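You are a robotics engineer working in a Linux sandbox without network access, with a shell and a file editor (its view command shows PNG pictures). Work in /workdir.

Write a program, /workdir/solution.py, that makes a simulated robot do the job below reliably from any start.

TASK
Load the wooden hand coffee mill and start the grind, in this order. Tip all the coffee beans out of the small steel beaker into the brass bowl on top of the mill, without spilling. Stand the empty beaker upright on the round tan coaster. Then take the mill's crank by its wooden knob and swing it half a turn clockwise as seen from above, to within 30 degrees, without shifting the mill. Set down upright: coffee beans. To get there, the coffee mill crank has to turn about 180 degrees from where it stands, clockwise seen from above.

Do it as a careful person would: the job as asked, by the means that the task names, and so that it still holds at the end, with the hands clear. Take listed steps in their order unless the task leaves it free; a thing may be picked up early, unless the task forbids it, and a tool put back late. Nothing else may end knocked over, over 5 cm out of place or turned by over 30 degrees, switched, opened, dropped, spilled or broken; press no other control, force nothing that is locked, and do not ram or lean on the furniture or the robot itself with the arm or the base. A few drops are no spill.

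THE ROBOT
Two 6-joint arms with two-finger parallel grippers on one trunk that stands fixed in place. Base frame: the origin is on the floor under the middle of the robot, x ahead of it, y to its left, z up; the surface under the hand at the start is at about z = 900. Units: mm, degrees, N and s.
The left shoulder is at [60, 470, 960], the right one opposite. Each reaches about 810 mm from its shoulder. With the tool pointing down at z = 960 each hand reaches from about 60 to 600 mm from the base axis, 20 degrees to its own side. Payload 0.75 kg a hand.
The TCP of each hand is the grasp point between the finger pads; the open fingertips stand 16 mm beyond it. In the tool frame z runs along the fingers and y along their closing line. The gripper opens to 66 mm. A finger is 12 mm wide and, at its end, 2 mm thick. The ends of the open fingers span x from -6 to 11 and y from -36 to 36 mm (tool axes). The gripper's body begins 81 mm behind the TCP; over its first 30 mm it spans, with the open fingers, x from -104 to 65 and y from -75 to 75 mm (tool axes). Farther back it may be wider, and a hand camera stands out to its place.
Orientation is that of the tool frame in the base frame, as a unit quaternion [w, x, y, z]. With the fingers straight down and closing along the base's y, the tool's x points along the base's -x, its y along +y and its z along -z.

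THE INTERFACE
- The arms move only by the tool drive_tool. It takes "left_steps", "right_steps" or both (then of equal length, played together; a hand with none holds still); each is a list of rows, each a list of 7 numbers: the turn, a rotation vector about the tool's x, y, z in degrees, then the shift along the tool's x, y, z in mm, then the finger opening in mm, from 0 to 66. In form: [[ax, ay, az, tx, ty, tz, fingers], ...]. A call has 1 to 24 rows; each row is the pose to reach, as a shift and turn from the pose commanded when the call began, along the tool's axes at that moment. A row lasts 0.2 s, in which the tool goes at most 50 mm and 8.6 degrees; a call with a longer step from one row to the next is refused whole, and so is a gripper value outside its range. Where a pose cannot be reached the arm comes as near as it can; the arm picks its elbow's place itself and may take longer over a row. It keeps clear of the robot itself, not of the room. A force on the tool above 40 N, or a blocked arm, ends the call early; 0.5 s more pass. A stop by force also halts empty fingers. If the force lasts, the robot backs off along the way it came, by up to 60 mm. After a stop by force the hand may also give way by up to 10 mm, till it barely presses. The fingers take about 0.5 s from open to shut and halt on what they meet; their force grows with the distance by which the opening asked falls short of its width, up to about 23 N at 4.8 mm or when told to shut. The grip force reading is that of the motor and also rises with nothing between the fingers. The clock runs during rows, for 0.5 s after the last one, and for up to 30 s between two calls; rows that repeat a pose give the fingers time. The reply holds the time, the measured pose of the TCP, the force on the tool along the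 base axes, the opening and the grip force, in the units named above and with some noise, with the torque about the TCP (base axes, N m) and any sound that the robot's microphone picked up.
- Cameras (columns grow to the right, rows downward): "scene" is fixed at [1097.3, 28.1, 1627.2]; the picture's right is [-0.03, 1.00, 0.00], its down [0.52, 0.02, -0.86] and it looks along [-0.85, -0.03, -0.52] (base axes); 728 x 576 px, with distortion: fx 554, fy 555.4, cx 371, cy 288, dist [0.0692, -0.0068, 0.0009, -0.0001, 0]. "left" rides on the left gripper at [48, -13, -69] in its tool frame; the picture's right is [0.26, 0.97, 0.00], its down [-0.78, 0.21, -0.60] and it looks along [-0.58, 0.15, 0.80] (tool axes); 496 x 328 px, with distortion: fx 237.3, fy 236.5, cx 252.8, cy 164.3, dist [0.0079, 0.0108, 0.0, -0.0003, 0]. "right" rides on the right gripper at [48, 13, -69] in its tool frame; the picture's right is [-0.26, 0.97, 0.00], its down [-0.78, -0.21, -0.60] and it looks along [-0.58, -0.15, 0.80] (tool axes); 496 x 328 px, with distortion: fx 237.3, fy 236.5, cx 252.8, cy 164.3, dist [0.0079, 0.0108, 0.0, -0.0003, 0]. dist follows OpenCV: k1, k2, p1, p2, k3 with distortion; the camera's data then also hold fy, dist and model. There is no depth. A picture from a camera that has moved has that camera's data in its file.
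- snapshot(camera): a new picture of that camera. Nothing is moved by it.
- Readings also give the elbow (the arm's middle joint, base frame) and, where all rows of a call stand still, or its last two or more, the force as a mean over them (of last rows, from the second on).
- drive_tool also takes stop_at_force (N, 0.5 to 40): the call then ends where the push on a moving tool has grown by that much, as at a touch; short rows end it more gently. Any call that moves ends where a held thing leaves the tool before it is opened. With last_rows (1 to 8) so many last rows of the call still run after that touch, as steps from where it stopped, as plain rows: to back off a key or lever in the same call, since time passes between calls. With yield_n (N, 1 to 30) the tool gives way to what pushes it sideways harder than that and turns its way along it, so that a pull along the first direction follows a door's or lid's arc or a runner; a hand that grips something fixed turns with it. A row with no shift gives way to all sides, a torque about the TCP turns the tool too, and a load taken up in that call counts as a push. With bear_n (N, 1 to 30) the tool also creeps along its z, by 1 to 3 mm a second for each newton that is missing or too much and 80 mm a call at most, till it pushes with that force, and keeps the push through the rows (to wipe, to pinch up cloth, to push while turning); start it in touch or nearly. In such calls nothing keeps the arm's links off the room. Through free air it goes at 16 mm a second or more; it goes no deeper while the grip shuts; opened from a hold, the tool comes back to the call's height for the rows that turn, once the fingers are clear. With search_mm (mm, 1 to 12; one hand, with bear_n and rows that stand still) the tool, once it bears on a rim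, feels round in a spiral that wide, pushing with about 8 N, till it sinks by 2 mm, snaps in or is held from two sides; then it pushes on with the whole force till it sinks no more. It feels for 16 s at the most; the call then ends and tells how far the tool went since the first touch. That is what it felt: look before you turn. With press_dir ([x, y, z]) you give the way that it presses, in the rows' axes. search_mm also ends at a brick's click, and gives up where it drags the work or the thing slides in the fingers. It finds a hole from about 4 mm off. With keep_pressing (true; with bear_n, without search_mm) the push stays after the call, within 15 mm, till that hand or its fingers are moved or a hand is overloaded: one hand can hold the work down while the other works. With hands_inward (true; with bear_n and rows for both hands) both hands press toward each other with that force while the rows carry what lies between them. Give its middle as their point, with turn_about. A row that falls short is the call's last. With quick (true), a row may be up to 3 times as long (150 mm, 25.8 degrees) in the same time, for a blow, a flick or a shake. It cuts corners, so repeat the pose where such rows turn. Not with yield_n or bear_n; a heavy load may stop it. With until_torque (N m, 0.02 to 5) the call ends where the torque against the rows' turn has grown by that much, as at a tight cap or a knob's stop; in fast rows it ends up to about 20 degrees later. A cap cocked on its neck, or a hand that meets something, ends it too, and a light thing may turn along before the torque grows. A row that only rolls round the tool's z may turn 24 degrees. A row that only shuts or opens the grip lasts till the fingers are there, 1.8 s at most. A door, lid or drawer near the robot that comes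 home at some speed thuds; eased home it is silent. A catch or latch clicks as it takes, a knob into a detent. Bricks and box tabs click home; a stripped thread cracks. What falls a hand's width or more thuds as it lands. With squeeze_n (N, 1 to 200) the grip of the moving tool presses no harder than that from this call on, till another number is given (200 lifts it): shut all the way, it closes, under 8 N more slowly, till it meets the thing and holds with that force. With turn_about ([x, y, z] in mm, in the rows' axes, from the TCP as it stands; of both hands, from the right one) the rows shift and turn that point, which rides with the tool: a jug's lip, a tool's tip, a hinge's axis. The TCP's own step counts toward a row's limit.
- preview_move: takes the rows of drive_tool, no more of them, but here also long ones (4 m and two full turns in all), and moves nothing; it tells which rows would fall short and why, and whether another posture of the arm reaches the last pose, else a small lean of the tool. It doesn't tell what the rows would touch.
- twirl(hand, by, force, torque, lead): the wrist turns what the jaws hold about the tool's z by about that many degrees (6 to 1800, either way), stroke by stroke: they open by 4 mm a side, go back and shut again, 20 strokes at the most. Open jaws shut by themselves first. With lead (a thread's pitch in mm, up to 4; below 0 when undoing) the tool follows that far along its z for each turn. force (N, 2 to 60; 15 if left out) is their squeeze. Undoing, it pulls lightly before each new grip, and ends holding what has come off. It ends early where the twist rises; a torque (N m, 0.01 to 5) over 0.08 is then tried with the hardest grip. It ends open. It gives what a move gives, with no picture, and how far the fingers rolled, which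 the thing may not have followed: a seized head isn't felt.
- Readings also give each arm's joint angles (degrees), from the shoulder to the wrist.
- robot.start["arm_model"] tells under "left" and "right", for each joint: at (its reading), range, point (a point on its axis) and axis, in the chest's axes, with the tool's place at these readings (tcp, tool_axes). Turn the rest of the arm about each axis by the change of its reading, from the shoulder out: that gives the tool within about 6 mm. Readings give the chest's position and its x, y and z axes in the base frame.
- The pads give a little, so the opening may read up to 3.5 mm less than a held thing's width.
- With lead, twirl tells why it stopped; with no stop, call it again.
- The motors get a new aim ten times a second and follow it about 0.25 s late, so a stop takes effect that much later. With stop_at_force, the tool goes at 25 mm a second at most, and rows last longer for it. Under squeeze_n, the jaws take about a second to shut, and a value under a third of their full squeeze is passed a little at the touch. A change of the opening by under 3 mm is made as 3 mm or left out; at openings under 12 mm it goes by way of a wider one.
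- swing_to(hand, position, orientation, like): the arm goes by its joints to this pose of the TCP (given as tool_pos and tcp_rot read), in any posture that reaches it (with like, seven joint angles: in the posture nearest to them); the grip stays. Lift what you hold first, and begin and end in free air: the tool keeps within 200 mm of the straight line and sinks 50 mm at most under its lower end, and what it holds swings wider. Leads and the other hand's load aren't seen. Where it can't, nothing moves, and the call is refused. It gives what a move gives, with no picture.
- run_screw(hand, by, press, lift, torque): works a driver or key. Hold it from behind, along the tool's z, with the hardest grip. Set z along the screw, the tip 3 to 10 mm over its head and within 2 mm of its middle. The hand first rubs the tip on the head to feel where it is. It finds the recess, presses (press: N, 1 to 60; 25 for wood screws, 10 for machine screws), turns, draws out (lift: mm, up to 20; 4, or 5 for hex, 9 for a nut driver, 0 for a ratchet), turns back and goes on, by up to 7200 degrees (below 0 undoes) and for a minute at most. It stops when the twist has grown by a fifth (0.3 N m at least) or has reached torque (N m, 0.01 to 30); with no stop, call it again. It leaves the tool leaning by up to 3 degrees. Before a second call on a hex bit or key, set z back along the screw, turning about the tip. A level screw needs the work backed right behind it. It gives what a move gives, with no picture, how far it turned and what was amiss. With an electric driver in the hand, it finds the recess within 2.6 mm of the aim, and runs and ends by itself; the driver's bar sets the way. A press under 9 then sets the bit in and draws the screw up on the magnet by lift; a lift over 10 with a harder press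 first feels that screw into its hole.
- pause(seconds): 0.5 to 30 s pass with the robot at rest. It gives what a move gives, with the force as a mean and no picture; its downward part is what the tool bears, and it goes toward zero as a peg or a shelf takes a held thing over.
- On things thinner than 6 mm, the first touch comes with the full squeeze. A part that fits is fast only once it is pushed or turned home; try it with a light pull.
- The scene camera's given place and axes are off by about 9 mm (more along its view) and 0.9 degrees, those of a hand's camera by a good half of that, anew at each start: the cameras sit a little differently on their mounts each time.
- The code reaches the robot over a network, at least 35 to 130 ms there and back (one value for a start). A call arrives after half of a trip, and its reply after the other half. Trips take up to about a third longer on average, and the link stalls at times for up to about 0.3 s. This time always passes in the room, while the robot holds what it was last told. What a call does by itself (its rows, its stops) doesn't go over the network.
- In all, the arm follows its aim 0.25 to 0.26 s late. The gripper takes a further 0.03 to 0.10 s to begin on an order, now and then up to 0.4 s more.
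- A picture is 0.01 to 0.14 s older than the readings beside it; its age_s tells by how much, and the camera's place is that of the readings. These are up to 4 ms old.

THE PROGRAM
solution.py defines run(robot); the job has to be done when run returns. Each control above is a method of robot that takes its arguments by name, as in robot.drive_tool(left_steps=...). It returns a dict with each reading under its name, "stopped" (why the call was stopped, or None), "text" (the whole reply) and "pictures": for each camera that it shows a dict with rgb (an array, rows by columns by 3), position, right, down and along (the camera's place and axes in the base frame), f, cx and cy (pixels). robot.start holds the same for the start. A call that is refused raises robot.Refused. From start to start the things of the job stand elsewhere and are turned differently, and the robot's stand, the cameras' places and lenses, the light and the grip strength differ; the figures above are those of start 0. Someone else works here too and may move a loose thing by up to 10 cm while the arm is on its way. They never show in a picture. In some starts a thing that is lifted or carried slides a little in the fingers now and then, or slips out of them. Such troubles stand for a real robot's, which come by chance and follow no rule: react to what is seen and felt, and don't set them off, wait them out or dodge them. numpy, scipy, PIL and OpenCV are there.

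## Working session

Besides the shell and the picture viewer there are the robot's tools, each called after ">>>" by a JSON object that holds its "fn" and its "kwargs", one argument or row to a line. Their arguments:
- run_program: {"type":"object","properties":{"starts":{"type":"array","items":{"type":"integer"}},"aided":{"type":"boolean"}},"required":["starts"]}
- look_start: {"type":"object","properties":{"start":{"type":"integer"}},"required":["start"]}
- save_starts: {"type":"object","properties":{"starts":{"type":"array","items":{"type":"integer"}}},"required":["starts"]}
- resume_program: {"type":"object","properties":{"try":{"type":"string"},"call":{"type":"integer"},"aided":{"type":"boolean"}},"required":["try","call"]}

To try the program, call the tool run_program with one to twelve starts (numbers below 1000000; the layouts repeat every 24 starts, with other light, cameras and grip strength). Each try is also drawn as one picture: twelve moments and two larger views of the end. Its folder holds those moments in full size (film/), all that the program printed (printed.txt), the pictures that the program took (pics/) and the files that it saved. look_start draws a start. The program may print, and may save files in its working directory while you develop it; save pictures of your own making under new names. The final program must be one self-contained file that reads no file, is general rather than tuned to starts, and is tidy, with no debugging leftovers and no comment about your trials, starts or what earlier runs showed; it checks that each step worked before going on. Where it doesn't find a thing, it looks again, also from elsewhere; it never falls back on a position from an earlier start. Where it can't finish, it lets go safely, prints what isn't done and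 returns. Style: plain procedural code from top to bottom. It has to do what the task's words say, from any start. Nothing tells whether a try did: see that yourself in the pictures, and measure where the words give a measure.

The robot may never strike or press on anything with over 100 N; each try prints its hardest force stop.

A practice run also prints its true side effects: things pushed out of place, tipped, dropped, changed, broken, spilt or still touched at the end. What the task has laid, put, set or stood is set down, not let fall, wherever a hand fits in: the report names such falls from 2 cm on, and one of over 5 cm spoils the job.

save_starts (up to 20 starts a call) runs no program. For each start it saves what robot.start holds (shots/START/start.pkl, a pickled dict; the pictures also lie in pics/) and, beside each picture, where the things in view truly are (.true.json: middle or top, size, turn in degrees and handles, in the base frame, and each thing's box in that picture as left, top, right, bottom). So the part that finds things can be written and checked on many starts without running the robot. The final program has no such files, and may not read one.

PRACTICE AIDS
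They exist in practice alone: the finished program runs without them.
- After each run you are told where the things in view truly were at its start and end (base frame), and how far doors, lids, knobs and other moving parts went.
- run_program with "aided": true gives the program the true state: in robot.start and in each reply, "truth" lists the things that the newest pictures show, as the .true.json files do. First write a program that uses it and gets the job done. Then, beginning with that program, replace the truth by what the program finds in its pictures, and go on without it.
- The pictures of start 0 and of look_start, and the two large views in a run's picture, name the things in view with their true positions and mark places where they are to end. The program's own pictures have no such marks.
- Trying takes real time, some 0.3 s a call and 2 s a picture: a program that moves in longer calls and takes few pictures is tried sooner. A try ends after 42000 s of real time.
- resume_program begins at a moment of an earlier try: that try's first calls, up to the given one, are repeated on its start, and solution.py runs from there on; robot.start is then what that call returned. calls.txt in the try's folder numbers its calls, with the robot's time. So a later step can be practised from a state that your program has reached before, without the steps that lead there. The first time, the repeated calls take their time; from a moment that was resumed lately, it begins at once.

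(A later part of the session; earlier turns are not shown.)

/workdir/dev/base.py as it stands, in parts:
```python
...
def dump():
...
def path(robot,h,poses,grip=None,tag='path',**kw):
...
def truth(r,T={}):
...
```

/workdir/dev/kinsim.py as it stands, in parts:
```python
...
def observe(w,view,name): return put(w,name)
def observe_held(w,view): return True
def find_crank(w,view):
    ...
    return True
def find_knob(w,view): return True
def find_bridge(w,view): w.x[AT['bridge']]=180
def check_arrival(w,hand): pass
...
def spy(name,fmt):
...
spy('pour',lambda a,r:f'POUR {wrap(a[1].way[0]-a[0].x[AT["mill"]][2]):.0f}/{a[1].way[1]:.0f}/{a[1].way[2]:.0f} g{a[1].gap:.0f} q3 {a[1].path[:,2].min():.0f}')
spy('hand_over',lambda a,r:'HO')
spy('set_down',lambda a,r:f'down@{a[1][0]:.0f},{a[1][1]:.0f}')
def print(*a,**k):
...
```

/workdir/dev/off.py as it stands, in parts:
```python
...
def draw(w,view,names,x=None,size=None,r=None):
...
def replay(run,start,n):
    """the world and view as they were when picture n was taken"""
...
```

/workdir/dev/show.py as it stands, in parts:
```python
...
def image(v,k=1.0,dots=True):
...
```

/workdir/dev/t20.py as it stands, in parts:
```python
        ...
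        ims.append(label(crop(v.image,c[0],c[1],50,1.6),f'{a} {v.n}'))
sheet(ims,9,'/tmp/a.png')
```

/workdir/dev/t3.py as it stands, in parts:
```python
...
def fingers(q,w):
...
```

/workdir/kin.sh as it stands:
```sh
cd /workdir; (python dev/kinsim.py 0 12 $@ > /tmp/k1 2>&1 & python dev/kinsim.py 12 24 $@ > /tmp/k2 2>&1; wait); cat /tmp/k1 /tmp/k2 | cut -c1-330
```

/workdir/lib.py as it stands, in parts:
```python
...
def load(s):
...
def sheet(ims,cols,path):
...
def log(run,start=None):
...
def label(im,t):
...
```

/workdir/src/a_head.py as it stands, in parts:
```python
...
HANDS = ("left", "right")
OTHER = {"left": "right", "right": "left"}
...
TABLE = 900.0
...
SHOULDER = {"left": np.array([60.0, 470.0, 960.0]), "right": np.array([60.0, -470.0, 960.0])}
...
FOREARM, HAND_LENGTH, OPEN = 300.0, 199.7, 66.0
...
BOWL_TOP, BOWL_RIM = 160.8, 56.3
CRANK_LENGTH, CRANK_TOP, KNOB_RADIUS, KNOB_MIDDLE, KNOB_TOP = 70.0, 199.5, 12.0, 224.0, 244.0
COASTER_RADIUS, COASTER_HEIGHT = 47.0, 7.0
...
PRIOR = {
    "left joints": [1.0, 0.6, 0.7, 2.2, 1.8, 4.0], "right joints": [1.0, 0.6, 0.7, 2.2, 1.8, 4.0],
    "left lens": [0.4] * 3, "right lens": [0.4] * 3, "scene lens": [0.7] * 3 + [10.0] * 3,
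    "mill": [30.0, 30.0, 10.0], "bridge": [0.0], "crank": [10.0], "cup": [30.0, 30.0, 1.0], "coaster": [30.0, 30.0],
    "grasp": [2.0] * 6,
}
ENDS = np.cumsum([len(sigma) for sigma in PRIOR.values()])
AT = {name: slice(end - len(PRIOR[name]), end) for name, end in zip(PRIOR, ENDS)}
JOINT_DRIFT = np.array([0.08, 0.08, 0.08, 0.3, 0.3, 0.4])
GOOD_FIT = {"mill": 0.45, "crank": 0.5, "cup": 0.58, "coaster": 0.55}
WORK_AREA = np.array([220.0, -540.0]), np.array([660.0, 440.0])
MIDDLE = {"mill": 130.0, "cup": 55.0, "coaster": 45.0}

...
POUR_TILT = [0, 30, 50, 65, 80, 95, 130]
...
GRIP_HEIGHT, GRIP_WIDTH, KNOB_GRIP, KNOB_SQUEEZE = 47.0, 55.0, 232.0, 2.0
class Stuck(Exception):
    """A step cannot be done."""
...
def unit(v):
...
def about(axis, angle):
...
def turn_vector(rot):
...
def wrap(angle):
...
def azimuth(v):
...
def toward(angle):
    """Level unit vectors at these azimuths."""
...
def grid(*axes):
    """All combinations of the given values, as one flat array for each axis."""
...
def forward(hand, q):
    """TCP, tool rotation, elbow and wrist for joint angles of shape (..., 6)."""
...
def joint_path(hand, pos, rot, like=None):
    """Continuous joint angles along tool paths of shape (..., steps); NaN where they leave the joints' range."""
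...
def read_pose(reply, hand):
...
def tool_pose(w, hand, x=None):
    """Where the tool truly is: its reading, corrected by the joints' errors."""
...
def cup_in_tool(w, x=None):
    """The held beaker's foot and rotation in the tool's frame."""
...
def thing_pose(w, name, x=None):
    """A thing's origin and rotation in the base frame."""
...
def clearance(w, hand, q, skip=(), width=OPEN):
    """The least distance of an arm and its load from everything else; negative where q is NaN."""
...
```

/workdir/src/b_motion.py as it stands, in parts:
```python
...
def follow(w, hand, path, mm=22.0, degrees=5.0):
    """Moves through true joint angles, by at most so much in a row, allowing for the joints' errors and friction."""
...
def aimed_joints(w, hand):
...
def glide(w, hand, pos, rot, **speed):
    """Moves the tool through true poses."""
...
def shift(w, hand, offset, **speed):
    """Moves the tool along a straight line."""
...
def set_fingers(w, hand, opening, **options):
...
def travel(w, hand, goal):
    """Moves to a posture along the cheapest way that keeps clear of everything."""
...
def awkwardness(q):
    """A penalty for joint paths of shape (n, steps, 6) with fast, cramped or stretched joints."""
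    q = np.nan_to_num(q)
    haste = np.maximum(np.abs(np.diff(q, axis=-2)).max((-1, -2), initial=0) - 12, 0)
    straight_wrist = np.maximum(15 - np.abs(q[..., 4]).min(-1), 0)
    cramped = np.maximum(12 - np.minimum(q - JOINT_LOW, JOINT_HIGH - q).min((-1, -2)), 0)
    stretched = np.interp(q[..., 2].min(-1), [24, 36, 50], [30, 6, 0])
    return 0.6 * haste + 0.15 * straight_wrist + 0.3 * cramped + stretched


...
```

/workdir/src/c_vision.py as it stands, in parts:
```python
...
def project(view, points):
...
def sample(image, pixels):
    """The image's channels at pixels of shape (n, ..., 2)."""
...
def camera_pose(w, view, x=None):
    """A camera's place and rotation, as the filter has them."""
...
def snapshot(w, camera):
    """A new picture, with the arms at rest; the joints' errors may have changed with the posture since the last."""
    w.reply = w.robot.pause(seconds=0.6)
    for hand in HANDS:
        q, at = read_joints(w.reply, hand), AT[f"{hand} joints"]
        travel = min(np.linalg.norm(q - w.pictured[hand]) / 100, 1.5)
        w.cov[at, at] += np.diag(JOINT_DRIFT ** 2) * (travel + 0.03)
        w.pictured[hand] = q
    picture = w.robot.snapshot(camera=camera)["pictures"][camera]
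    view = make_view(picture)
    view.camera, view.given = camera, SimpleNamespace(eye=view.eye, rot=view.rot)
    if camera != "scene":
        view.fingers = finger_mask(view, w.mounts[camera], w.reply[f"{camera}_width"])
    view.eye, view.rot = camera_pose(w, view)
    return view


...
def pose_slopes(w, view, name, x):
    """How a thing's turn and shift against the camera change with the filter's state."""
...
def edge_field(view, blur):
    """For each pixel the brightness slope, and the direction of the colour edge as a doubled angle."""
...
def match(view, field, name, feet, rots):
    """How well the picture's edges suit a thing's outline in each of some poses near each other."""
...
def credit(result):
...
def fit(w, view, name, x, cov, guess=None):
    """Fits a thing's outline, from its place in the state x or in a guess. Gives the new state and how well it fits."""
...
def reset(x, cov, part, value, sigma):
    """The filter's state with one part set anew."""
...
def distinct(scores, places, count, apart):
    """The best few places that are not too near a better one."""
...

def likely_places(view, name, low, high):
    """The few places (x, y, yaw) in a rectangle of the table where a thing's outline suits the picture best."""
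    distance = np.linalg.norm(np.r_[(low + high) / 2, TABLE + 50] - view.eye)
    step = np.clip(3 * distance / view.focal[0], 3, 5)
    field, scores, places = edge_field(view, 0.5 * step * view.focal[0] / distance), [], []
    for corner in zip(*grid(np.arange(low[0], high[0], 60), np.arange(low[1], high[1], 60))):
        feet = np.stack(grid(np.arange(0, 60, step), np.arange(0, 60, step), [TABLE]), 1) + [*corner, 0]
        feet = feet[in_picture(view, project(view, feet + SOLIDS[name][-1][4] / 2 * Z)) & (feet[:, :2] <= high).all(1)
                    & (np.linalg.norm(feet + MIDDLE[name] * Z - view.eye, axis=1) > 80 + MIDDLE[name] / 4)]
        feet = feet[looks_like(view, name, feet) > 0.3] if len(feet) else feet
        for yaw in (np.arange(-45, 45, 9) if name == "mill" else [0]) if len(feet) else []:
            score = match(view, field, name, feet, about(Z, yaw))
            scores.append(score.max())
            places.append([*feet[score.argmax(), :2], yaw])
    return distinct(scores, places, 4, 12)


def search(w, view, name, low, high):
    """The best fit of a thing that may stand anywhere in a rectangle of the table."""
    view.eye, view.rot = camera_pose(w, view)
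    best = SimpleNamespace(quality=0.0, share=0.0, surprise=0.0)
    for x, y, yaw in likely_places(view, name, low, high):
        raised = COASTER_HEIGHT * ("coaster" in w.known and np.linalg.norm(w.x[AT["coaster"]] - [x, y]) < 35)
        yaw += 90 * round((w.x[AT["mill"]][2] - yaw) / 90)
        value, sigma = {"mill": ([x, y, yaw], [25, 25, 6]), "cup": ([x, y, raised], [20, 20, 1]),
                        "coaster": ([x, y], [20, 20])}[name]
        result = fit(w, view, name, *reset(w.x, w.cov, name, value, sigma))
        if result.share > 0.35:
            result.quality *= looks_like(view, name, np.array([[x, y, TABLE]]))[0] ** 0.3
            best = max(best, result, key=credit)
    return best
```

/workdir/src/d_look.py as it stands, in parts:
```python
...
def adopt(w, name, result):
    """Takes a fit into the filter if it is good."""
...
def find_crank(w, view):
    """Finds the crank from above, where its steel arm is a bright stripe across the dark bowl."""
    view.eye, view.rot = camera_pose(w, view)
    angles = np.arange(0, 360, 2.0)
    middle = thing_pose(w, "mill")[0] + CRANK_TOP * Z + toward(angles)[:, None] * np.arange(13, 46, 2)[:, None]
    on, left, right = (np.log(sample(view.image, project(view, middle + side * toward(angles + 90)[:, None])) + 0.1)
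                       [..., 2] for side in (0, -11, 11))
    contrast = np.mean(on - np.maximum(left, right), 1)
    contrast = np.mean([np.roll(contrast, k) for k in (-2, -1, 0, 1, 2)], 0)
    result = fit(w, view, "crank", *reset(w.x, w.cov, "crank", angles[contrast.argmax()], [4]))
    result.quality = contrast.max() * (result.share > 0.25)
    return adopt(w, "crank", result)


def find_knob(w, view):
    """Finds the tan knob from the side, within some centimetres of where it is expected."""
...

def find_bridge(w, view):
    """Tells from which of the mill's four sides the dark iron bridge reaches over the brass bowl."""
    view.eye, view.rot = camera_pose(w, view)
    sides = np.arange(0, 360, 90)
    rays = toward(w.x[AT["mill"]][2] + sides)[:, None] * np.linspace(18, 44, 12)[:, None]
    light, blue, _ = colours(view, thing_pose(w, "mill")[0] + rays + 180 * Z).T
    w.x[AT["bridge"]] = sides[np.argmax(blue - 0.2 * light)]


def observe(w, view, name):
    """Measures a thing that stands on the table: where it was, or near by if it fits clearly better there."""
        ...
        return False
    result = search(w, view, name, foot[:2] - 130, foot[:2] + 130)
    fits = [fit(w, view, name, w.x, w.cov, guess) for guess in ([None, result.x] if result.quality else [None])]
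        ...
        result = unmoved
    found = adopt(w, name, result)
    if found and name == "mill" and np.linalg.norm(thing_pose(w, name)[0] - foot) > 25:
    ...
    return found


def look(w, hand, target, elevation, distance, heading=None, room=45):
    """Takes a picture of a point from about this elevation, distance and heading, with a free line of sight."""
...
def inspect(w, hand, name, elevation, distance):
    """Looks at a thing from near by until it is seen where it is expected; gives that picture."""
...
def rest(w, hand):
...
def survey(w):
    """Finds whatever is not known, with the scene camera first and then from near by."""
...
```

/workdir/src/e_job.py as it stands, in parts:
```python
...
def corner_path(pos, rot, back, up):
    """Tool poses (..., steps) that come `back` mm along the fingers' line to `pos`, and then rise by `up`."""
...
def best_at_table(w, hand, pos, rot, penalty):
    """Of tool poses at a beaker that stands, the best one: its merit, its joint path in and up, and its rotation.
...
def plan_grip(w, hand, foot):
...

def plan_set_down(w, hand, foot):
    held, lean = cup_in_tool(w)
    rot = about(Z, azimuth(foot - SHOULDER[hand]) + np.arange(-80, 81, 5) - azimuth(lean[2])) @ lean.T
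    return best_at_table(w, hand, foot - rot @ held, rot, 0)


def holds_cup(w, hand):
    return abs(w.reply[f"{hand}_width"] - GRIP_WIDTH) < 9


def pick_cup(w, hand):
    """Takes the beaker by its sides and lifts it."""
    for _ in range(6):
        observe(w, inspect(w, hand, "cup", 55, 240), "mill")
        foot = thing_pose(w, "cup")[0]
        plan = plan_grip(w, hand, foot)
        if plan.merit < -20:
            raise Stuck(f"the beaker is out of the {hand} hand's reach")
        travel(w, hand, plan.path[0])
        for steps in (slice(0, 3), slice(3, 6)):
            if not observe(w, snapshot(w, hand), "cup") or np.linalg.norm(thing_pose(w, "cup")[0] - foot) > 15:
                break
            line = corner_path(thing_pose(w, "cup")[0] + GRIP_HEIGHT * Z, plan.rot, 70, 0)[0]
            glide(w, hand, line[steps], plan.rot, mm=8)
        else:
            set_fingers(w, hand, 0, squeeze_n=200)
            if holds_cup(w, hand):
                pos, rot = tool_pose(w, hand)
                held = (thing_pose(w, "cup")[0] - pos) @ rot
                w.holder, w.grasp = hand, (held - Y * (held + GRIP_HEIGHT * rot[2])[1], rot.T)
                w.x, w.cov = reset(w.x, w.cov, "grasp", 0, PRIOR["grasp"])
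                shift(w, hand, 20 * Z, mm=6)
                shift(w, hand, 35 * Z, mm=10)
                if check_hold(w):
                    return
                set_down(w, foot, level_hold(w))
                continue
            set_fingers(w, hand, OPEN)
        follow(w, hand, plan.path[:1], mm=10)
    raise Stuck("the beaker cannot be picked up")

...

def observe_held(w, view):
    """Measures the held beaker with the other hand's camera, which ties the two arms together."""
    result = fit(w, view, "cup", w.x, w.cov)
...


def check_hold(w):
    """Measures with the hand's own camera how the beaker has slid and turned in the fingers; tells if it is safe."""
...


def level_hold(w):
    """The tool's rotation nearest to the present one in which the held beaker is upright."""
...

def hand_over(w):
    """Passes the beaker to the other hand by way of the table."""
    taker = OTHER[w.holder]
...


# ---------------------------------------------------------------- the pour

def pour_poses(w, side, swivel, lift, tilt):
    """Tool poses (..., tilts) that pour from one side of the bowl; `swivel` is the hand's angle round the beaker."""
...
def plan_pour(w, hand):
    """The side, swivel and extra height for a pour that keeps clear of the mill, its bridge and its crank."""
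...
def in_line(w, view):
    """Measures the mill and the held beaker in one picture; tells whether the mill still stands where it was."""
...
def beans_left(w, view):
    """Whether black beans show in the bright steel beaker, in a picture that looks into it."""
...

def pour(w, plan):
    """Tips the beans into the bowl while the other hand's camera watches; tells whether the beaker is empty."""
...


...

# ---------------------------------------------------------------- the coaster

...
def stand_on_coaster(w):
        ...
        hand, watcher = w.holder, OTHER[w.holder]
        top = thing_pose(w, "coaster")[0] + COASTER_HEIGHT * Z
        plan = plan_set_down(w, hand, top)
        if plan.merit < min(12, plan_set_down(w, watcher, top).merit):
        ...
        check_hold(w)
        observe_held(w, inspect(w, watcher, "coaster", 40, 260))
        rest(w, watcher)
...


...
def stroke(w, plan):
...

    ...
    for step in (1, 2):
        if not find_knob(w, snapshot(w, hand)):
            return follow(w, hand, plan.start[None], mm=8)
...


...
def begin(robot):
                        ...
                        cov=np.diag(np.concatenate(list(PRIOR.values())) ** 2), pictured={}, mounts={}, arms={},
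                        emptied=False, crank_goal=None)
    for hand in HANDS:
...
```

```bash
cd /workdir && cat > dev/t21.py <<'E'
exec(open('/workdir/dev/off.py').read())
def data():
    for d in sorted(glob.glob('/workdir/runs/0[1-9]*_start*')):
        if int(d.split('/')[-1][:3])<int(sys.argv[1]): continue
        try: V=pickle.load(open(d+'/log.pkl','rb'))[1]
        except Exception: continue
        k=0
        for v in V:
            if v.tag.startswith('inspect_mill') and 'coffee mill crank' in v.truth:
                k+=1
                if k>6: break
                v.image=v.image.astype(np.float32)/140;v.fingers=v.fingers.astype(np.float32)
                yield d.split('/')[-1],v
D=[]
for tag,v in data():
    w=v.state;w.arms={h:SimpleNamespace(**{**vars(a)}) for h,a in w.arms.items()}
    if len(w.x)!=ENDS[-1] or not observe(w,v,'mill'): continue
    t=v.truth['coffee mill crank'];true=azimuth(np.array(t['handles'][0])-t['pivot'])
    D.append((tag,v,true))
pickle.dump(D,open('/tmp/crank.pkl','wb'));print(len(D))
E
python dev/t21.py 14; cat > dev/t22.py <<'E'
exec(open('/workdir/dev/off.py').read())
D=pickle.load(open('/tmp/crank.pkl','rb'));R={}
for tag,v,true in D:
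    w=v.state;view=v;view.eye,view.rot=camera_pose(w,view)
    angles=np.arange(0,360,2.0)
    middle=thing_pose(w,"mill")[0]+CRANK_TOP*Z+toward(angles)[:,None]*np.arange(13,56,2)[:,None]
    on,left,right=(sample(view.image,project(view,middle+side*toward(angles+90)[:,None])) for side in (0,-11,11))
    b=lambda a:a[...,2]
    bluish=lambda a:np.log(a[...,2]+.1)-np.log(a[...,0]+.1)
    S={'log':(np.log(b(on)+.1)-np.log(np.maximum(b(left),b(right))+.1))[:,:17].mean(1),
       'lin':(b(on)-np.maximum(b(left),b(right)))[:,:17].mean(1),
       'linlong':(b(on)-np.maximum(b(left),b(right))).mean(1),
       'linpos':np.maximum(b(on)-np.maximum(b(left),b(right)),0).mean(1),
       'steel':(lambda f:(f(on)-np.maximum(f(left),f(right))).mean(1))(lambda a:np.maximum(a[...,2]-1.0*np.maximum(a[...,0]-a[...,2],0),0))}
    for k,c in S.items():
        c=np.mean([np.roll(c,j) for j in(-2,-1,0,1,2)],0);near=np.abs(wrap(angles-true))<12;far=np.abs(wrap(angles-true))>25
        R.setdefault(k,[]).append((c[near].max(),c[far].max(),tag,v.n))
for k,r in R.items():
    r.sort(key=lambda a:a[0]/max(a[1],1e-3));print(k,'min true %.2f max false %.2f'%(min(a[0] for a in r),max(a[1] for a in r)),[(round(float(a[0]),2),round(float(a[1]),2),a[2],a[3]) for a in r[:4]])
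E
python dev/t22.py
```

```text
114
log min true 0.35 max false 0.98 [(0.86, 0.98, '018_start7', 20), (0.84, 0.93, '018_start7', 24), (0.81, 0.86, '018_start7', 22), (0.82, 0.87, '018_start7', 26)]
lin min true 0.31 max false 0.30 [(0.7, 0.3, '018_start7', 20), (0.58, 0.24, '018_start7', 22), (0.58, 0.24, '018_start7', 26), (0.7, 0.28, '018_start7', 24)]
linlong min true 0.27 max false 0.29 [(0.51, 0.29, '018_start7', 20), (0.49, 0.27, '018_start7', 24), (0.43, 0.23, '018_start7', 28), (0.45, 0.24, '018_start1', 28)]
linpos min true 0.31 max false 0.29 [(0.59, 0.29, '018_start7', 20), (0.57, 0.27, '018_start7', 24), (0.49, 0.23, '018_start7', 28), (0.59, 0.26, '018_start8', 16)]
steel min true 0.27 max false 0.35 [(0.65, 0.35, '018_start7', 20), (0.66, 0.32, '018_start7', 24), (0.58, 0.26, '018_start7', 28), (0.6, 0.27, '018_start1', 28)]
```

```bash
cd /workdir && for s in 1 6 7; do echo == $s; ./lg 18 $s "picture| cup |set_fingers|mill q" | sed -n '1,/set_fingers/p' | tail -n +5 | grep -v poor | sed 's/ at \[[^]]*\]//' | cut -c1-100; done
```

```text
== 1
 picture 2 scene load_mill/survey/find
 picture 3 left inspect_mill/inspect/look
 adopt mill q0.62 sh1.00 su4 moved [-4.9 7.7 0. ] err [5.9 0.7 0. ] 29.4
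 picture 4 left survey/inspect/look
 picture 5 right pick_cup/inspect/look
 adopt cup q0.87 sh1.00 su1 moved [-3.6 -2.6 -0. ] err [ 5.4 -0.3 -0.7] tilt 0/0 
 picture 6 right load_mill/take_cup/pick_cup
 adopt cup q0.83 sh0.38 su4 moved [ 10.9 105.1 0.4] err [ 16.3 104.8 -0.2] tilt 0/0 
 picture 7 right pick_cup/inspect/look
 adopt cup q0.68 sh1.00 su21 moved [-24.6 -98.1 -1.3] err [-6.3 5.7 -1.5] tilt 0/0 
 picture 8 right pick_cup/inspect/look
 adopt cup q0.71 sh1.00 su22 moved [ 2.5 -1.5 0.4] err [-3.8 4.2 -1.1] tilt 0/0 
 adopt mill q0.54 sh0.45 su13 moved [-0.3 2.3 0. ] err [4.1 2.2 0. ] 28.5
 picture 9 right load_mill/take_cup/pick_cup
 FAIL cup q0.45 sh0.74 su2 moved [0. 0. 0.] err [ 0.3 0.2 -1.3] tilt 0/0 
 picture 10 right pick_cup/inspect/look
 adopt cup q0.86 sh1.00 su10 moved [1.3 0.6 0.3] err [ 1.6 0.9 -1. ] tilt 0/0 
 adopt mill q0.69 sh0.48 su3 moved [-0.5 0.1 0. ] err [4.6 3.4 0. ] 28.4
 picture 11 right load_mill/take_cup/pick_cup
 adopt cup q0.89 sh0.76 su8 moved [ 0.5 -1.5 0.4] err [ 1.5 -0.3 -0.7] tilt 0/0 
 picture 12 right load_mill/take_cup/pick_cup
 adopt cup q0.95 sh0.76 su1 moved [ 0.1 -0.1 0. ] err [ 1.6 -0.4 -0.6] tilt 0/0 
45 t60.2 take_cup/pick_cup/set_fingers r n4 pos[ 517.7 -188. 948.3] q[ 32 16 119 0 -22 3] w54.3 g29.
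== 6
 picture 2 scene load_mill/survey/find
 picture 3 left inspect_mill/inspect/look
 adopt mill q0.67 sh1.00 su3 moved [ 1.3 -2.7 0. ] err [5.4 6.4 0. ] -6.7
 picture 4 left survey/inspect/look
 picture 5 right pick_cup/inspect/look
 adopt cup q0.85 sh1.00 su5 moved [-1.3 -1.8 0.2] err [ 0.2 2.1 -0.3] tilt 0/0 
 picture 6 right load_mill/take_cup/pick_cup
 FAIL cup q0.54 sh1.00 su4 moved [0. 0. 0.] err [ 0.2 2.1 -0.3] tilt 0/0 
 picture 7 right pick_cup/inspect/look
 adopt cup q0.78 sh1.00 su6 moved [ 6.1 -0.1 0.3] err [ 6.3 2. -0. ] tilt 0/0 
 picture 8 right load_mill/take_cup/pick_cup
 adopt cup q0.74 sh0.93 su2 moved [-1.2 -0.5 -0.1] err [ 5.1 1.5 -0.1] tilt 0/0 
 picture 9 right load_mill/take_cup/pick_cup
 adopt cup q0.79 sh0.95 su2 moved [-0.3 0.1 -0.1] err [ 4.9 1.6 -0.2] tilt 0/0 
35 t44.0 take_cup/pick_cup/set_fingers r n4 pos[ 305.1 -343.6 947.4] q[ 63 10 127 -53 91 144] w54.4 
== 7
 picture 2 scene load_mill/survey/find
 picture 3 left inspect_mill/inspect/look
 adopt mill q0.61 sh0.97 su3 moved [-3.1 -1. 0. ] err [ 4.7 -3.5 0. ] 16.3
 picture 4 right pick_cup/inspect/look
 adopt cup q0.92 sh1.00 su3 moved [-0.4 0.7 -0. ] err [ 2.6 -4.3 -0.5] tilt 0/0 
 picture 5 right load_mill/take_cup/pick_cup
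 FAIL cup q0.57 sh0.67 su5 moved [0. 0. 0.] err [ 2.6 -4.3 -0.5] tilt 0/0 
 picture 6 right pick_cup/inspect/look
 adopt cup q0.92 sh1.00 su0 moved [-0.3 -0.1 -0. ] err [ 2.3 -4.5 -0.5] tilt 0/0 
 picture 7 right load_mill/take_cup/pick_cup
 adopt cup q0.63 sh0.67 su4 moved [-0.6 0.6 0. ] err [ 1.7 -3.9 -0.5] tilt 0/0 
 picture 8 right load_mill/take_cup/pick_cup
 adopt cup q0.64 sh0.72 su1 moved [-0.3 -0.2 0. ] err [ 1.4 -4.1 -0.5] tilt 0/0 
31 t43.0 take_cup/pick_cup/set_fingers r n4 pos[ 529.1 -267.2 949. ] q[ 23 12 125 -3 -24 -1] w53.2 g
```

```bash
cd /workdir && cat > dev/t23.py <<'E'
exec(open('/workdir/dev/off.py').read())
ims=[]
for a in sys.argv[1:]:
    r,s,n=a.split(':');w,v=replay(r,s,int(n))
    im=draw(w,v,['cup']);ok=observe(w,v,'cup')
    for U in v.drawn:
        for u in U: cv2.circle(im,(int(u[0]),int(u[1])),1,(255,0,0),-1)
    ims.append(label(im,f'{a} {ok}'))
sheet(ims,3,'/tmp/a.png')
E
python dev/t23.py 18:1:6 18:1:7 18:1:9 18:6:6 18:7:5 18:7:7
```

```text
(no output)
```

View /tmp/a.png

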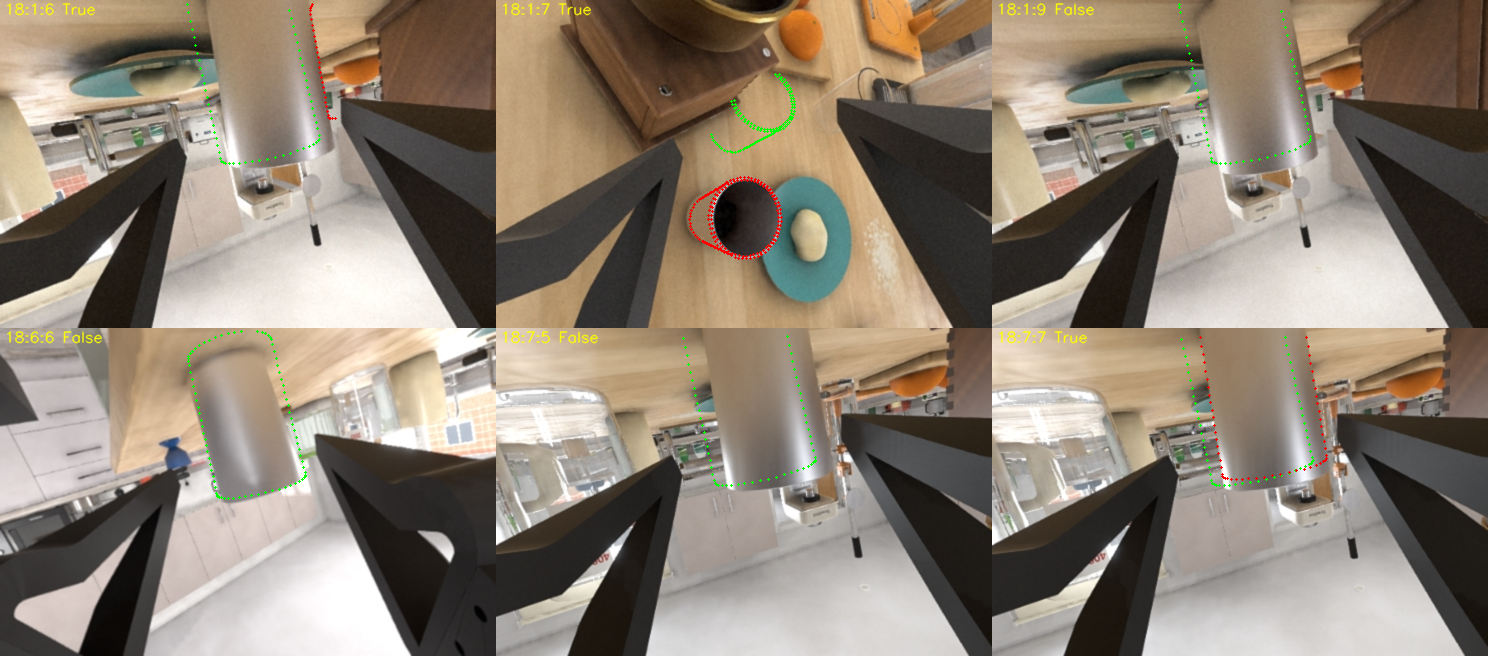

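```bash
cd /workdir && python - <<'E'
p='src/c_vision.py';s=open(p).read()
s=s.replace('''        travel = min(np.linalg.norm(q - w.pictured[hand]) / 100, 1.5)
        w.cov[at, at] += np.diag(JOINT_DRIFT ** 2) * (travel + 0.03)
''','''        moved = np.abs(q - w.pictured[hand])
        drift = min(np.linalg.norm(moved) / 100, 1.5) + 0.03
        w.cov[at, at] += np.diag(JOINT_DRIFT ** 2 * drift + np.minimum(moved / 2, JOINT_PLAY) ** 2)
''')
s=s.replace('''    if camera != "scene":
        view.fingers''','''    if camera not in ("scene", w.holder):
        view.fingers''')
s=s.replace('''def likely_places(view, name, low, high):''','''def fit_nearby(w, view, name, reach):
    """The best fit of a thing that has stayed in its place, though the arms' errors may show it some way off."""
    view.eye, view.rot = camera_pose(w, view)
    foot, rot = thing_pose(w, name)
    ray = foot + MIDDLE[name] * rot[:, 2] - view.eye
    side = unit(np.cross(Z, ray))
    axes = np.array([side, np.cross(unit(ray), side), unit(ray)])
    across = np.arange(-reach, reach + 1, max(3 * np.linalg.norm(ray) / view.focal[0], 1.2))
    offsets = np.stack(grid(across, across, np.arange(-15, 16, 5)), 1)
    scores = match(view, edge_field(view, 1.6), name, foot + offsets @ axes, rot)
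    if name == "crank":
        face = np.stack(grid([-8, 0, 8], [-12, -4, 4, 12], [0]), 1)
        red, _, blue = np.log(sample(view.image, project(view, foot + (offsets[:, None] + face) @ axes)) + 0.06).T
        scores -= (red - blue > 0.15).mean(0) < 0.9
    slopes = pose_slopes(w, view, name, w.x)[3:]
    gain = w.cov @ slopes.T @ np.linalg.inv(slopes @ w.cov @ slopes.T + 0.01 * np.eye(3))
    guesses = [None] + [w.x + gain @ (offset @ axes) for offset in distinct(scores, offsets, 3, 5)]
    result = max((fit(w, view, name, w.x, w.cov, guess) for guess in guesses), key=credit)
    result.quality *= result.surprise < 30 and result.share > 0.35
    return result


def likely_places(view, name, low, high):''')
s=s.replace("        if result.share > 0.35:\n            result.quality *= looks_like","        if result.share > 0.45:\n            result.quality *= looks_like")
open(p,'w').write(s)

p='src/a_head.py';s=open(p).read()
s=s.replace('''JOINT_DRIFT = np.array([0.08, 0.08, 0.08, 0.3, 0.3, 0.4])
''','''JOINT_DRIFT = np.array([0.08, 0.08, 0.08, 0.3, 0.3, 0.4])
JOINT_PLAY = np.array([0.25, 0.04, 0.04, 0.2, 0.1, 0.2])
''')
s=s.replace('MIDDLE = {"mill": 130.0, "cup": 55.0, "coaster": 45.0}','MIDDLE = {"mill": 130.0, "crank": 0.0, "cup": 55.0, "coaster": 45.0}')
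s=s.replace('"crank": 0.5, "cup"','"crank": 0.57, "cup"')
open(p,'w').write(s)

p='src/d_look.py';s=open(p).read()
old=s[s.index('    on, left, right = (np.log'):s.index('def find_bridge(')]
new='''    on, left, right = (sample(view.image, project(view, middle + side * toward(angles + 90)[:, None]))[..., 2]
                       for side in (0, -11, 11))
    contrast = np.mean(on - np.maximum(left, right), 1)
    contrast = np.mean([np.roll(contrast, k) for k in (-2, -1, 0, 1, 2)], 0)
    angle = angles[contrast.argmax()]
    rival = max(contrast[np.abs(wrap(angles - angle)) > 25].max(), 0.08)
    result = fit(w, view, "crank", *reset(w.x, w.cov, "crank", angle, [4]))
    result.quality = contrast.max() / (contrast.max() + rival) * (result.share > 0.25)
    return adopt(w, "crank", result)


'''
s=s.replace(old,new)
old=s[s.index('    result = search(w, view, name, foot[:2] - 130'):s.index('    found = adopt(w, name, result)')]
new='''    result = fit_nearby(w, view, name, 20)
    moved = search(w, view, name, foot[:2] - 130, foot[:2] + 130)
    if moved.quality * min(moved.share / max(result.share, 0.1), 1) > result.quality + 0.1:
        result = moved
'''
s=s.replace(old,new)
open(p,'w').write(s)

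p='src/e_job.py';s=open(p).read()
old=s[s.index('def observe_held(w, view):'):s.index('def check_hold(w):')]
s=s.replace(old,'')
s=s.replace('''    observe_held(w, view)
''','''    adopt(w, "cup", fit_nearby(w, view, "cup", 15))
''')
s=s.replace('''        observe_held(w, inspect(w, watcher, "coaster", 40, 260))''','''        adopt(w, "cup", fit_nearby(w, inspect(w, watcher, "coaster", 40, 260), "cup", 15))''')
s=s.replace('''        if not find_knob(w, snapshot(w, hand)):''','''        if not adopt(w, "crank", fit_nearby(w, snapshot(w, hand), "crank", 32)):''')
open(p,'w').write(s)
E
cat > dev/t24.py <<'E'
"""replays the close pictures with the present code"""
exec(open('/workdir/dev/off.py').read())
R={}
for d in sorted(glob.glob('/workdir/runs/0[1-9]*_start*')):
    tag=d.split('/')[-1]
    if int(tag[:3]) not in eval(sys.argv[1]): continue
    for v in pickle.load(open(d+'/log.pkl','rb'))[1]:
        w=v.state
        name='crank' if v.tag.endswith('/stroke') else 'cup' if v.tag.endswith('pick_cup') or ('pour' in v.tag and v.camera!=w.holder) else None
        if not name or (tag=='018_start7' and name=='crank' and v.n<56): continue
        v.image=v.image.astype(np.float32)/140;v.fingers=v.fingers.astype(np.float32)
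        for h in HANDS: w.cov[AT[h+' joints'],AT[h+' joints']]+=np.diag(JOINT_PLAY**2)
        r=fit_nearby(w,v,name,{'crank':32,'cup':20}[name]);key=name+' '+v.tag.split('/')[-1]
        R.setdefault(key,[]).append((round(float(r.quality),2),round(float(r.share),2),int(r.surprise),f'{int(tag[:3])}:{tag[9:]}:{v.n}'))
for k,r in R.items(): r.sort();print(k,len(r),'median',r[len(r)//2][0],'maxsu',sorted(a[2] for a in r)[-4:],r[:9])
E
python dev/t24.py 17,18,19
```

```text
cup pick_cup 37 median 0.85 maxsu [7, 16, 21, 28] [(0.61, 1.0, 5, '18:6:6'), (0.64, 0.9, 1, '18:5:6'), (0.67, 1.0, 5, '19:6:5'), (0.68, 0.75, 3, '19:2:6'), (0.72, 0.94, 0, '18:5:7'), (0.74, 0.83, 16, '18:1:9'), (0.76, 0.94, 1, '18:6:8'), (0.78, 0.92, 1, '19:6:7'), (0.8, 0.75, 3, '17:0:5')]
cup look 12 median 0.88 maxsu [2, 2, 3, 6] [(0.3, 0.95, 2, '17:0:7'), (0.33, 0.95, 6, '17:2:8'), (0.83, 0.96, 0, '18:1:13'), (0.86, 0.95, 0, '17:3:7'), (0.87, 0.95, 0, '18:5:8'), (0.87, 0.95, 0, '18:7:9'), (0.88, 0.95, 0, '18:4:7'), (0.89, 0.95, 0, '19:2:10'), (0.89, 0.95, 3, '19:6:11')]
cup pour 35 median 0.69 maxsu [4, 5, 5, 9] [(0.0, 0.28, 0, '17:2:10'), (0.27, 0.73, 5, '17:0:9'), (0.3, 0.98, 5, '17:0:8'), (0.48, 0.88, 2, '18:4:9'), (0.6, 1.0, 0, '18:4:10'), (0.64, 0.91, 1, '18:8:9'), (0.65, 0.9, 1, '18:7:10'), (0.65, 0.98, 1, '18:8:8'), (0.65, 1.0, 0, '18:5:11')]
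crank stroke 79 median 0.8 maxsu [4, 5, 7, 8] [(0.47, 1.0, 0, '18:7:57'), (0.59, 1.0, 0, '18:4:17'), (0.64, 1.0, 3, '19:2:26'), (0.64, 1.0, 7, '18:8:15'), (0.65, 1.0, 1, '17:3:17'), (0.66, 1.0, 0, '17:2:16'), (0.67, 1.0, 1, '17:2:15'), (0.67, 1.0, 2, '19:6:28'), (0.68, 1.0, 2, '18:4:14')]
```

```bash
cd /workdir && python - <<'E'
p='src/a_head.py';s=open(p).read()
s=s.replace('"crank": 0.57, "cup"','"crank": 0.55, "cup"')
open(p,'w').write(s)
p='src/b_motion.py';s=open(p).read()
s=s.replace("0.6 * haste + 0.15 * straight_wrist","0.6 * haste + 0.3 * straight_wrist")
open(p,'w').write(s)

p='src/e_job.py';s=open(p).read()
a=s.index('def plan_set_down(w, hand, foot):');b=s.index('# ---------------------------------------------------------------- the pour')
s=s[:a]+'''def plan_set_down(w, hand, foot):
    held, lean = cup_in_tool(w)
    rot = about(Z, azimuth(foot - SHOULDER[hand]) + np.arange(-80, 81, 5) - azimuth(lean[2])) @ lean.T
    swivel = np.linalg.norm(turn_vector(rot @ tool_pose(w, hand)[1].T), axis=1)
    return best_at_table(w, hand, foot - rot @ held, rot, 0.02 * swivel)


def holds_cup(w, hand):
    return abs(w.reply[f"{hand}_width"] - GRIP_WIDTH) < 12


def check_hold(w):
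    """Measures with the hand's own camera how the beaker has slid and turned in the fingers; tells if it is firm."""
    view, width = snapshot(w, w.holder), w.reply[f"{w.holder}_width"]
    (pos, rot), (foot, lean) = tool_pose(w, w.holder), w.grasp
    field, scores, errors = edge_field(view, 3), [], []
    for tip, down in zip(*grid(np.arange(-36, 37, 4), np.arange(-26, 60, 12))):
        slides = np.stack(grid(down + np.arange(0, 12, 2), [0], np.arange(-24, 34, 2)), 1)
        score = match(view, field, "cup", pos + (about(Y, tip) @ foot + slides) @ rot.T, rot @ about(Y, tip) @ lean)
        scores.append(score.max())
        errors.append(np.r_[tip * Y, slides[score.argmax()]])
    fits = [fit(w, view, "cup", *reset(w.x, w.cov, "grasp", errors[k], PRIOR["grasp"])) for k in np.argsort(scores)[-4:]]
    fits.append(fit(w, view, "cup", w.x, w.cov))
    merits = np.array([credit(each) * each.share ** 0.5 for each in fits]) + [0, 0, 0, 0, 0.05]
    if adopt(w, "cup", fits[merits.argmax()]):
        foot, lean = cup_in_tool(w)
        height = -foot @ lean[:, 2]
        w.firm, w.width = 25 < height < 66 and (foot + height * lean[:, 2])[2] < 10, width
    elif abs(width - w.width) > 0.7:
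        w.firm = False
    return w.firm


def set_down(w, foot):
    """Brings the held beaker upright over a place, lowers it until it stands, lets go and draws the hand back."""
    hand, axis = w.holder, thing_pose(w, "cup")[1][:, 2]
    rot = about(unit(np.cross(axis, Z)), np.degrees(np.arccos(min(axis[2], 1)))) @ tool_pose(w, hand)[1]
    pos = foot - rot @ cup_in_tool(w)[0]
    height = max(tool_pose(w, hand)[0][2] - pos[2], 20)
    glide(w, hand, (pos + height * Z)[None], rot, mm=8)
    held_up = 0
    while held_up < (4 if height < 8 else 8):
        if height < -22:
            raise Stuck("the beaker finds no ground")
        step = np.clip(height - 7, 3, 12)
        height -= step
        shift(w, hand, -step * Z, mm=max(step / 2, 2))
        held_up = read_pose(w.reply, hand)[0][2] - forward(hand, w.arms[hand].aim)[0][2]
    shift(w, hand, (held_up - 2) * Z, mm=2)
    place = thing_pose(w, "cup")[0]
    set_fingers(w, hand, OPEN)
    w.holder = None
    w.x, w.cov = reset(w.x, w.cov, "cup", [place[0], place[1], foot[2] - TABLE], [3, 3, 0.5])
    shift(w, hand, -70 * rot[:, 2], mm=8)


def pick_cup(w, hand):
    """Takes the beaker by its sides and lifts it; if it slides in the fingers, stands it down and takes it anew."""
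    for _ in range(8):
        observe(w, inspect(w, hand, "cup", 55, 240), "mill")
        foot = thing_pose(w, "cup")[0]
        plan = plan_grip(w, hand, foot)
        if plan.merit < -20:
            raise Stuck(f"the beaker is out of the {hand} hand's reach")
        travel(w, hand, plan.path[0])
        for steps in (slice(0, 3), slice(3, 6)):
            if not adopt(w, "cup", fit_nearby(w, snapshot(w, hand), "cup", 20)):
                break
            line = corner_path(thing_pose(w, "cup")[0] + GRIP_HEIGHT * Z, plan.rot, 70, 0)[0]
            glide(w, hand, line[steps], plan.rot, mm=8)
        else:
            w.width = set_fingers(w, hand, 0, squeeze_n=200)
            if abs(w.width - GRIP_WIDTH) < 4:
                pos, rot = tool_pose(w, hand)
                held = (thing_pose(w, "cup")[0] - pos) @ rot
                w.holder, w.firm, w.grasp = hand, True, (held - Y * (held + GRIP_HEIGHT * rot[2])[1], rot.T)
                w.x, w.cov = reset(w.x, w.cov, "grasp", 0, PRIOR["grasp"])
                shift(w, hand, 20 * Z, mm=6)
                shift(w, hand, 35 * Z, mm=10)
                if check_hold(w):
                    return
                set_down(w, foot)
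                continue
            set_fingers(w, hand, OPEN)
        follow(w, hand, plan.path[:1], mm=10)
    raise Stuck("the beaker cannot be picked up")


def take_cup(w):
    """Gets the beaker into the hand that reaches it best, unless one holds it already."""
    if not w.holder:
        foot = thing_pose(w, "cup")[0]
        hand = max(HANDS, key=lambda each: plan_grip(w, each, foot).merit - 0.03 * np.linalg.norm(foot - SHOULDER[each]))
        rest(w, OTHER[hand])
        pick_cup(w, hand)


def put_aside(w, taker):
    """Stands the held beaker on a free spot of the table where the hand `taker` can get it."""
    hand = w.holder
    spots = np.stack(grid([330, 365, 400], np.arange(-275, 276, 25), [TABLE]), 1)
    for name, room in (("mill", 145), ("coaster", 95)):
        spots = spots[np.linalg.norm(spots - thing_pose(w, name)[0], axis=1) > room]
    merits = [min(plan_set_down(w, hand, spot).merit, plan_grip(w, taker, spot).merit) for spot in spots]
    if max(merits) < -10:
        raise Stuck("there is no free spot for the beaker")
    spot = spots[np.argmax(merits - 0.02 * spots[:, 0] - 0.01 * np.linalg.norm(spots - thing_pose(w, "cup")[0], axis=1))]
    rest(w, OTHER[hand])
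    travel(w, hand, plan_set_down(w, hand, spot).path[-1])
    check_hold(w)
    set_down(w, spot)
    rest(w, hand)


def regrip(w, taker):
    """Takes the beaker anew, with the same hand or the other, by way of the table."""
    put_aside(w, taker)
    pick_cup(w, taker)


'''+s[b:]
a=s.index('def pour(w, plan):');b=s.index('# ---------------------------------------------------------------- the coaster')
s=s[:a]+'''def still_clear(w, way, tilt):
    """Whether the beaker is firmly held, and the rest of the pour keeps clear of the mill as it now sits."""
    firm = check_hold(w)
    q = joint_path(w.holder, *pour_poses(w, *way, np.linspace(tilt, POUR_TILT[-1], 9)), aimed_joints(w, w.holder))
    return firm and clearance(w, w.holder, q, ("other arm",), GRIP_WIDTH).min() > -2


def pour(w, plan):
    """Tips the beans into the bowl while the other hand's camera watches; tells whether the beaker is empty."""
    hand, watcher, side = w.holder, OTHER[w.holder], plan.way[0]
    rest(w, watcher)
    travel(w, hand, plan.path[0])
    if not still_clear(w, plan.way, 0):
        return False
    w.arms[hand].ahead = plan.path
    view = look(w, watcher, thing_pose(w, "mill")[0] + BOWL_TOP * Z + 45 * toward(side), 52, 240, side)
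    w.arms[hand].ahead = []
    if not in_line(w, view):
        return False
    try:
        for tilt in (45, 70, 82, 94, 108):
            tip(w, plan.way, tilt, 4 if tilt <= 70 else 1.2)
            if not still_clear(w, plan.way, tilt) or (tilt <= 70 and not in_line(w, snapshot(w, watcher))):
                return False
        tip(w, plan.way, POUR_TILT[-1], 1.5)
        check_hold(w)
        tip(w, plan.way, 45, 4)
        check_hold(w)
        view = snapshot(w, watcher)
        in_line(w, view)
        return not beans_left(w, view)
    finally:
        if holds_cup(w, hand):
            tip(w, plan.way, 0, 5)


def load_mill(w):
    """Picks up the beaker and empties it into the mill, with the hand that has more room for it."""
    for _ in range(8):
        survey(w)
        take_cup(w)
        if "crank" not in w.known:
            continue
        plan, other = (plan_pour(w, hand) for hand in (w.holder, OTHER[w.holder]))
        if other.gap > 2 and other.merit > plan.merit + 15:
            regrip(w, OTHER[w.holder])
        elif not w.firm or plan.gap < 2:
            regrip(w, w.holder)
        elif pour(w, plan):
            w.emptied = True
            return rest(w, OTHER[w.holder])
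    raise Stuck("the beaker does not come empty")


'''+s[b:]
s=s.replace("            hand_over(w)\n            continue","            regrip(w, watcher)\n            continue")
s=s.replace('''        top = thing_pose(w, "coaster")[0] + COASTER_HEIGHT * Z
        set_down(w, top, level_hold(w))''','''        set_down(w, thing_pose(w, "coaster")[0] + COASTER_HEIGHT * Z)''')
s=s.replace("emptied=False, crank_goal=None)","firm=False, width=OPEN, emptied=False, crank_goal=None)")
open(p,'w').write(s)

p='dev/kinsim.py';s=open(p).read()
s=s.replace("def observe_held(w,view): return True","def check_hold(w): return True\ndef beans_left(w,view): return False\ndef fit_nearby(w,view,name,reach): return fit(w,view,name,w.x,w.cov)")
s=s.replace("def find_knob(w,view): return True\n","").replace("spy('hand_over'","spy('regrip'")
open(p,'w').write(s)
E
grep -n "level_hold\|hand_over\|observe_held\|find_knob" src/*.py; ./kin.sh
```

```text
0 gripR 27 0/23|pourR 7|pourL -44|POUR -65/40/0 g7 q3 54|setR 22|setL 26|down@398,158|R15/45|R14/45|R13/45|R15/44 | gap 32 n 88
1 gripR 27 0/23|pourR 6|pourL -99|POUR -83/40/0 g7 q3 51|setR -144|setL 23|gripL 24 0/23|HO|setL 23|setR -145|down@332,288|R13/22|R11/23|R14/45|R13/45|R14/44 | gap 28 n 124
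2 gripR 26 0/23|pourR 6|pourL -28|POUR -51/40/0 g7 q3 56|setR 23|setL 25|down@418,123|R16/60|R14/60|R17/60 | gap 29 n 76
3 gripR 27 0/23|pourR 3|pourL -10|POUR -46/50/0 g5 q3 50|setR 24|setL 26|down@306,115|R13/36|R13/48|R13/47|R16/47 | gap 33 n 86
4 gripR 24 -80/23|pourR 3|pourL -7|POUR -48/40/0 g6 q3 56|setR 23|setL 26|down@374,183|R16/60|R14/60|R17/60 | gap 28 n 78
5 gripR 28 0/23|pourR -3|pourL -1|POUR -63/60/0 g7 q3 48|setR 22|setL 25|down@358,194|R15/60|R13/60|R17/59 | gap 32 n 80
6 gripR 25 -80/23|pourR 7|pourL -22|POUR -58/40/0 g7 q3 60|setR 25|setL 26|down@292,65|R16/60|R14/60|R16/60 | gap 28 n 76
7 gripR 27 0/23|pourR 7|pourL -67|POUR -75/40/0 g7 q3 67|setR 22|setL 26|down@377,112|R16/60|R15/60|R13/60 | gap 30 n 78
8 gripR 24 -72/23|pourR 7|pourL -89|POUR -83/30/0 g7 q3 56|setR 22|setL 25|down@410,50|R17/60|R15/60|R15/60 | gap 28 n 77
9 gripR 28 0/23|pourR -1|pourL -5|POUR -44/60/0 g4 q3 51|setR -145|setL 25|gripL 27 0/23|HO|setL 26|setR -145|down@500,177|L12/36|L11/21|R12/42|R13/41|R15/41 | gap 33 n 124
10 gripR 27 0/23|pourR 5|pourL -47|[swing r gap 2 ends 64 2]|POUR -50/60/0 g7 q3 68|setR 21|setL 25|[swing r gap 2 ends 2 124]|down@478,123|R7/22|R12/39|R12/39|R13/39|R15/38 | gap 6 n 98
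11 gripR 27 0/23|pourR 5|pourL -11|POUR -51/50/0 g7 q3 54|setR 26|setL 25|down@291,13|R13/36|R13/48|R12/48|R16/46 | gap 33 n 86
12 gripR 25 -80/23|pourR 6|pourL -48|POUR -68/30/0 g7 q3 50|setR -145|setL 23|gripL 28 0/23|HO|setL 23|setR -145|down@312,261|R17/60|R15/60|R15/60 | gap 28 n 103
13 gripR 28 0/23|pourR 4|pourL -26|POUR -48/50/0 g6 q3 57|setR -145|setL 26|gripL 27 0/23|HO|setL 27|setR -145|down@445,233|R14/45|R13/45|R14/44|R16/44 | gap 33 n 112
14 gripR 25 -80/23|pourR 6|pourL -24|POUR -55/30/0 g7 q3 53|setR 19|setL 26|down@374,132|R16/60|R15/60|R16/60 | gap 28 n 77
15 gripR 24 -80/23|pourR 4|pourL -13|POUR -48/50/0 g6 q3 51|setR 23|setL 26|down@392,166|R12/45|R13/45|R13/44|R16/44 | gap 28 n 90
16 gripR 26 0/23|pourR 6|pourL -17|POUR -61/50/0 g7 q3 51|setR 24|setL 26|down@321,89|R10/22|R13/39|R13/58|R15/58 | gap 29 n 87
17 gripR 24 -80/23|pourR 5|pourL -14|POUR -52/40/0 g7 q3 50|setR -21|setL 24|gripL 27 0/23|HO|setL 25|setR -22|down@498,102|R16/60|R14/60|R17/60 | gap 28 n 101
18 gripR 24 -80/23|pourR 5|pourL -13|POUR -48/60/0 g6 q3 54|setR -145|setL 26|gripL 27 0/23|HO|setL 27|setR -145|down@416,217|L13/45|L12/34|R11/34|R12/34|R14/33 | gap 23 n 124
19 gripR 26 0/23|pourR -29|pourL -0|gripL 26 0/23|HO|pourL -0|pourR -29|Trouble while trying to tip the beans into the mill: the right hand finds no place to look from.|pourL -0|pourR -29|Trouble while trying to tip the beans into the mill: the right hand finds no place to look from.|pourL -0|pourR -29|Trouble while trying to ti
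20 gripR 27 0/23|pourR 5|pourL -47|POUR -70/60/0 g7 q3 52|setR 24|setL 25|down@420,74|L5/22|R5/23|R12/23|R12/37|R12/37|R14/36 | gap 22 n 108
21 gripR 27 0/23|pourR 7|pourL -75|POUR -84/30/0 g7 q3 55|setR 21|setL 23|down@507,72|R17/60|R15/60|R14/60 | gap 26 n 76
22 gripR 25 -80/23|pourR 5|pourL -102|POUR -84/30/0 g7 q3 54|setR 23|setL 26|down@321,108|R16/60|R15/60|R14/60 | gap 28 n 80
23 gripR 27 0/23|pourR 4|pourL -10|POUR -47/50/0 g6 q3 62|setR -4|setL 26|gripL 27 0/23|HO|setL 27|setR -6|down@425,206|R14/45|R13/45|R14/44|R16/44 | gap 33 n 114
```

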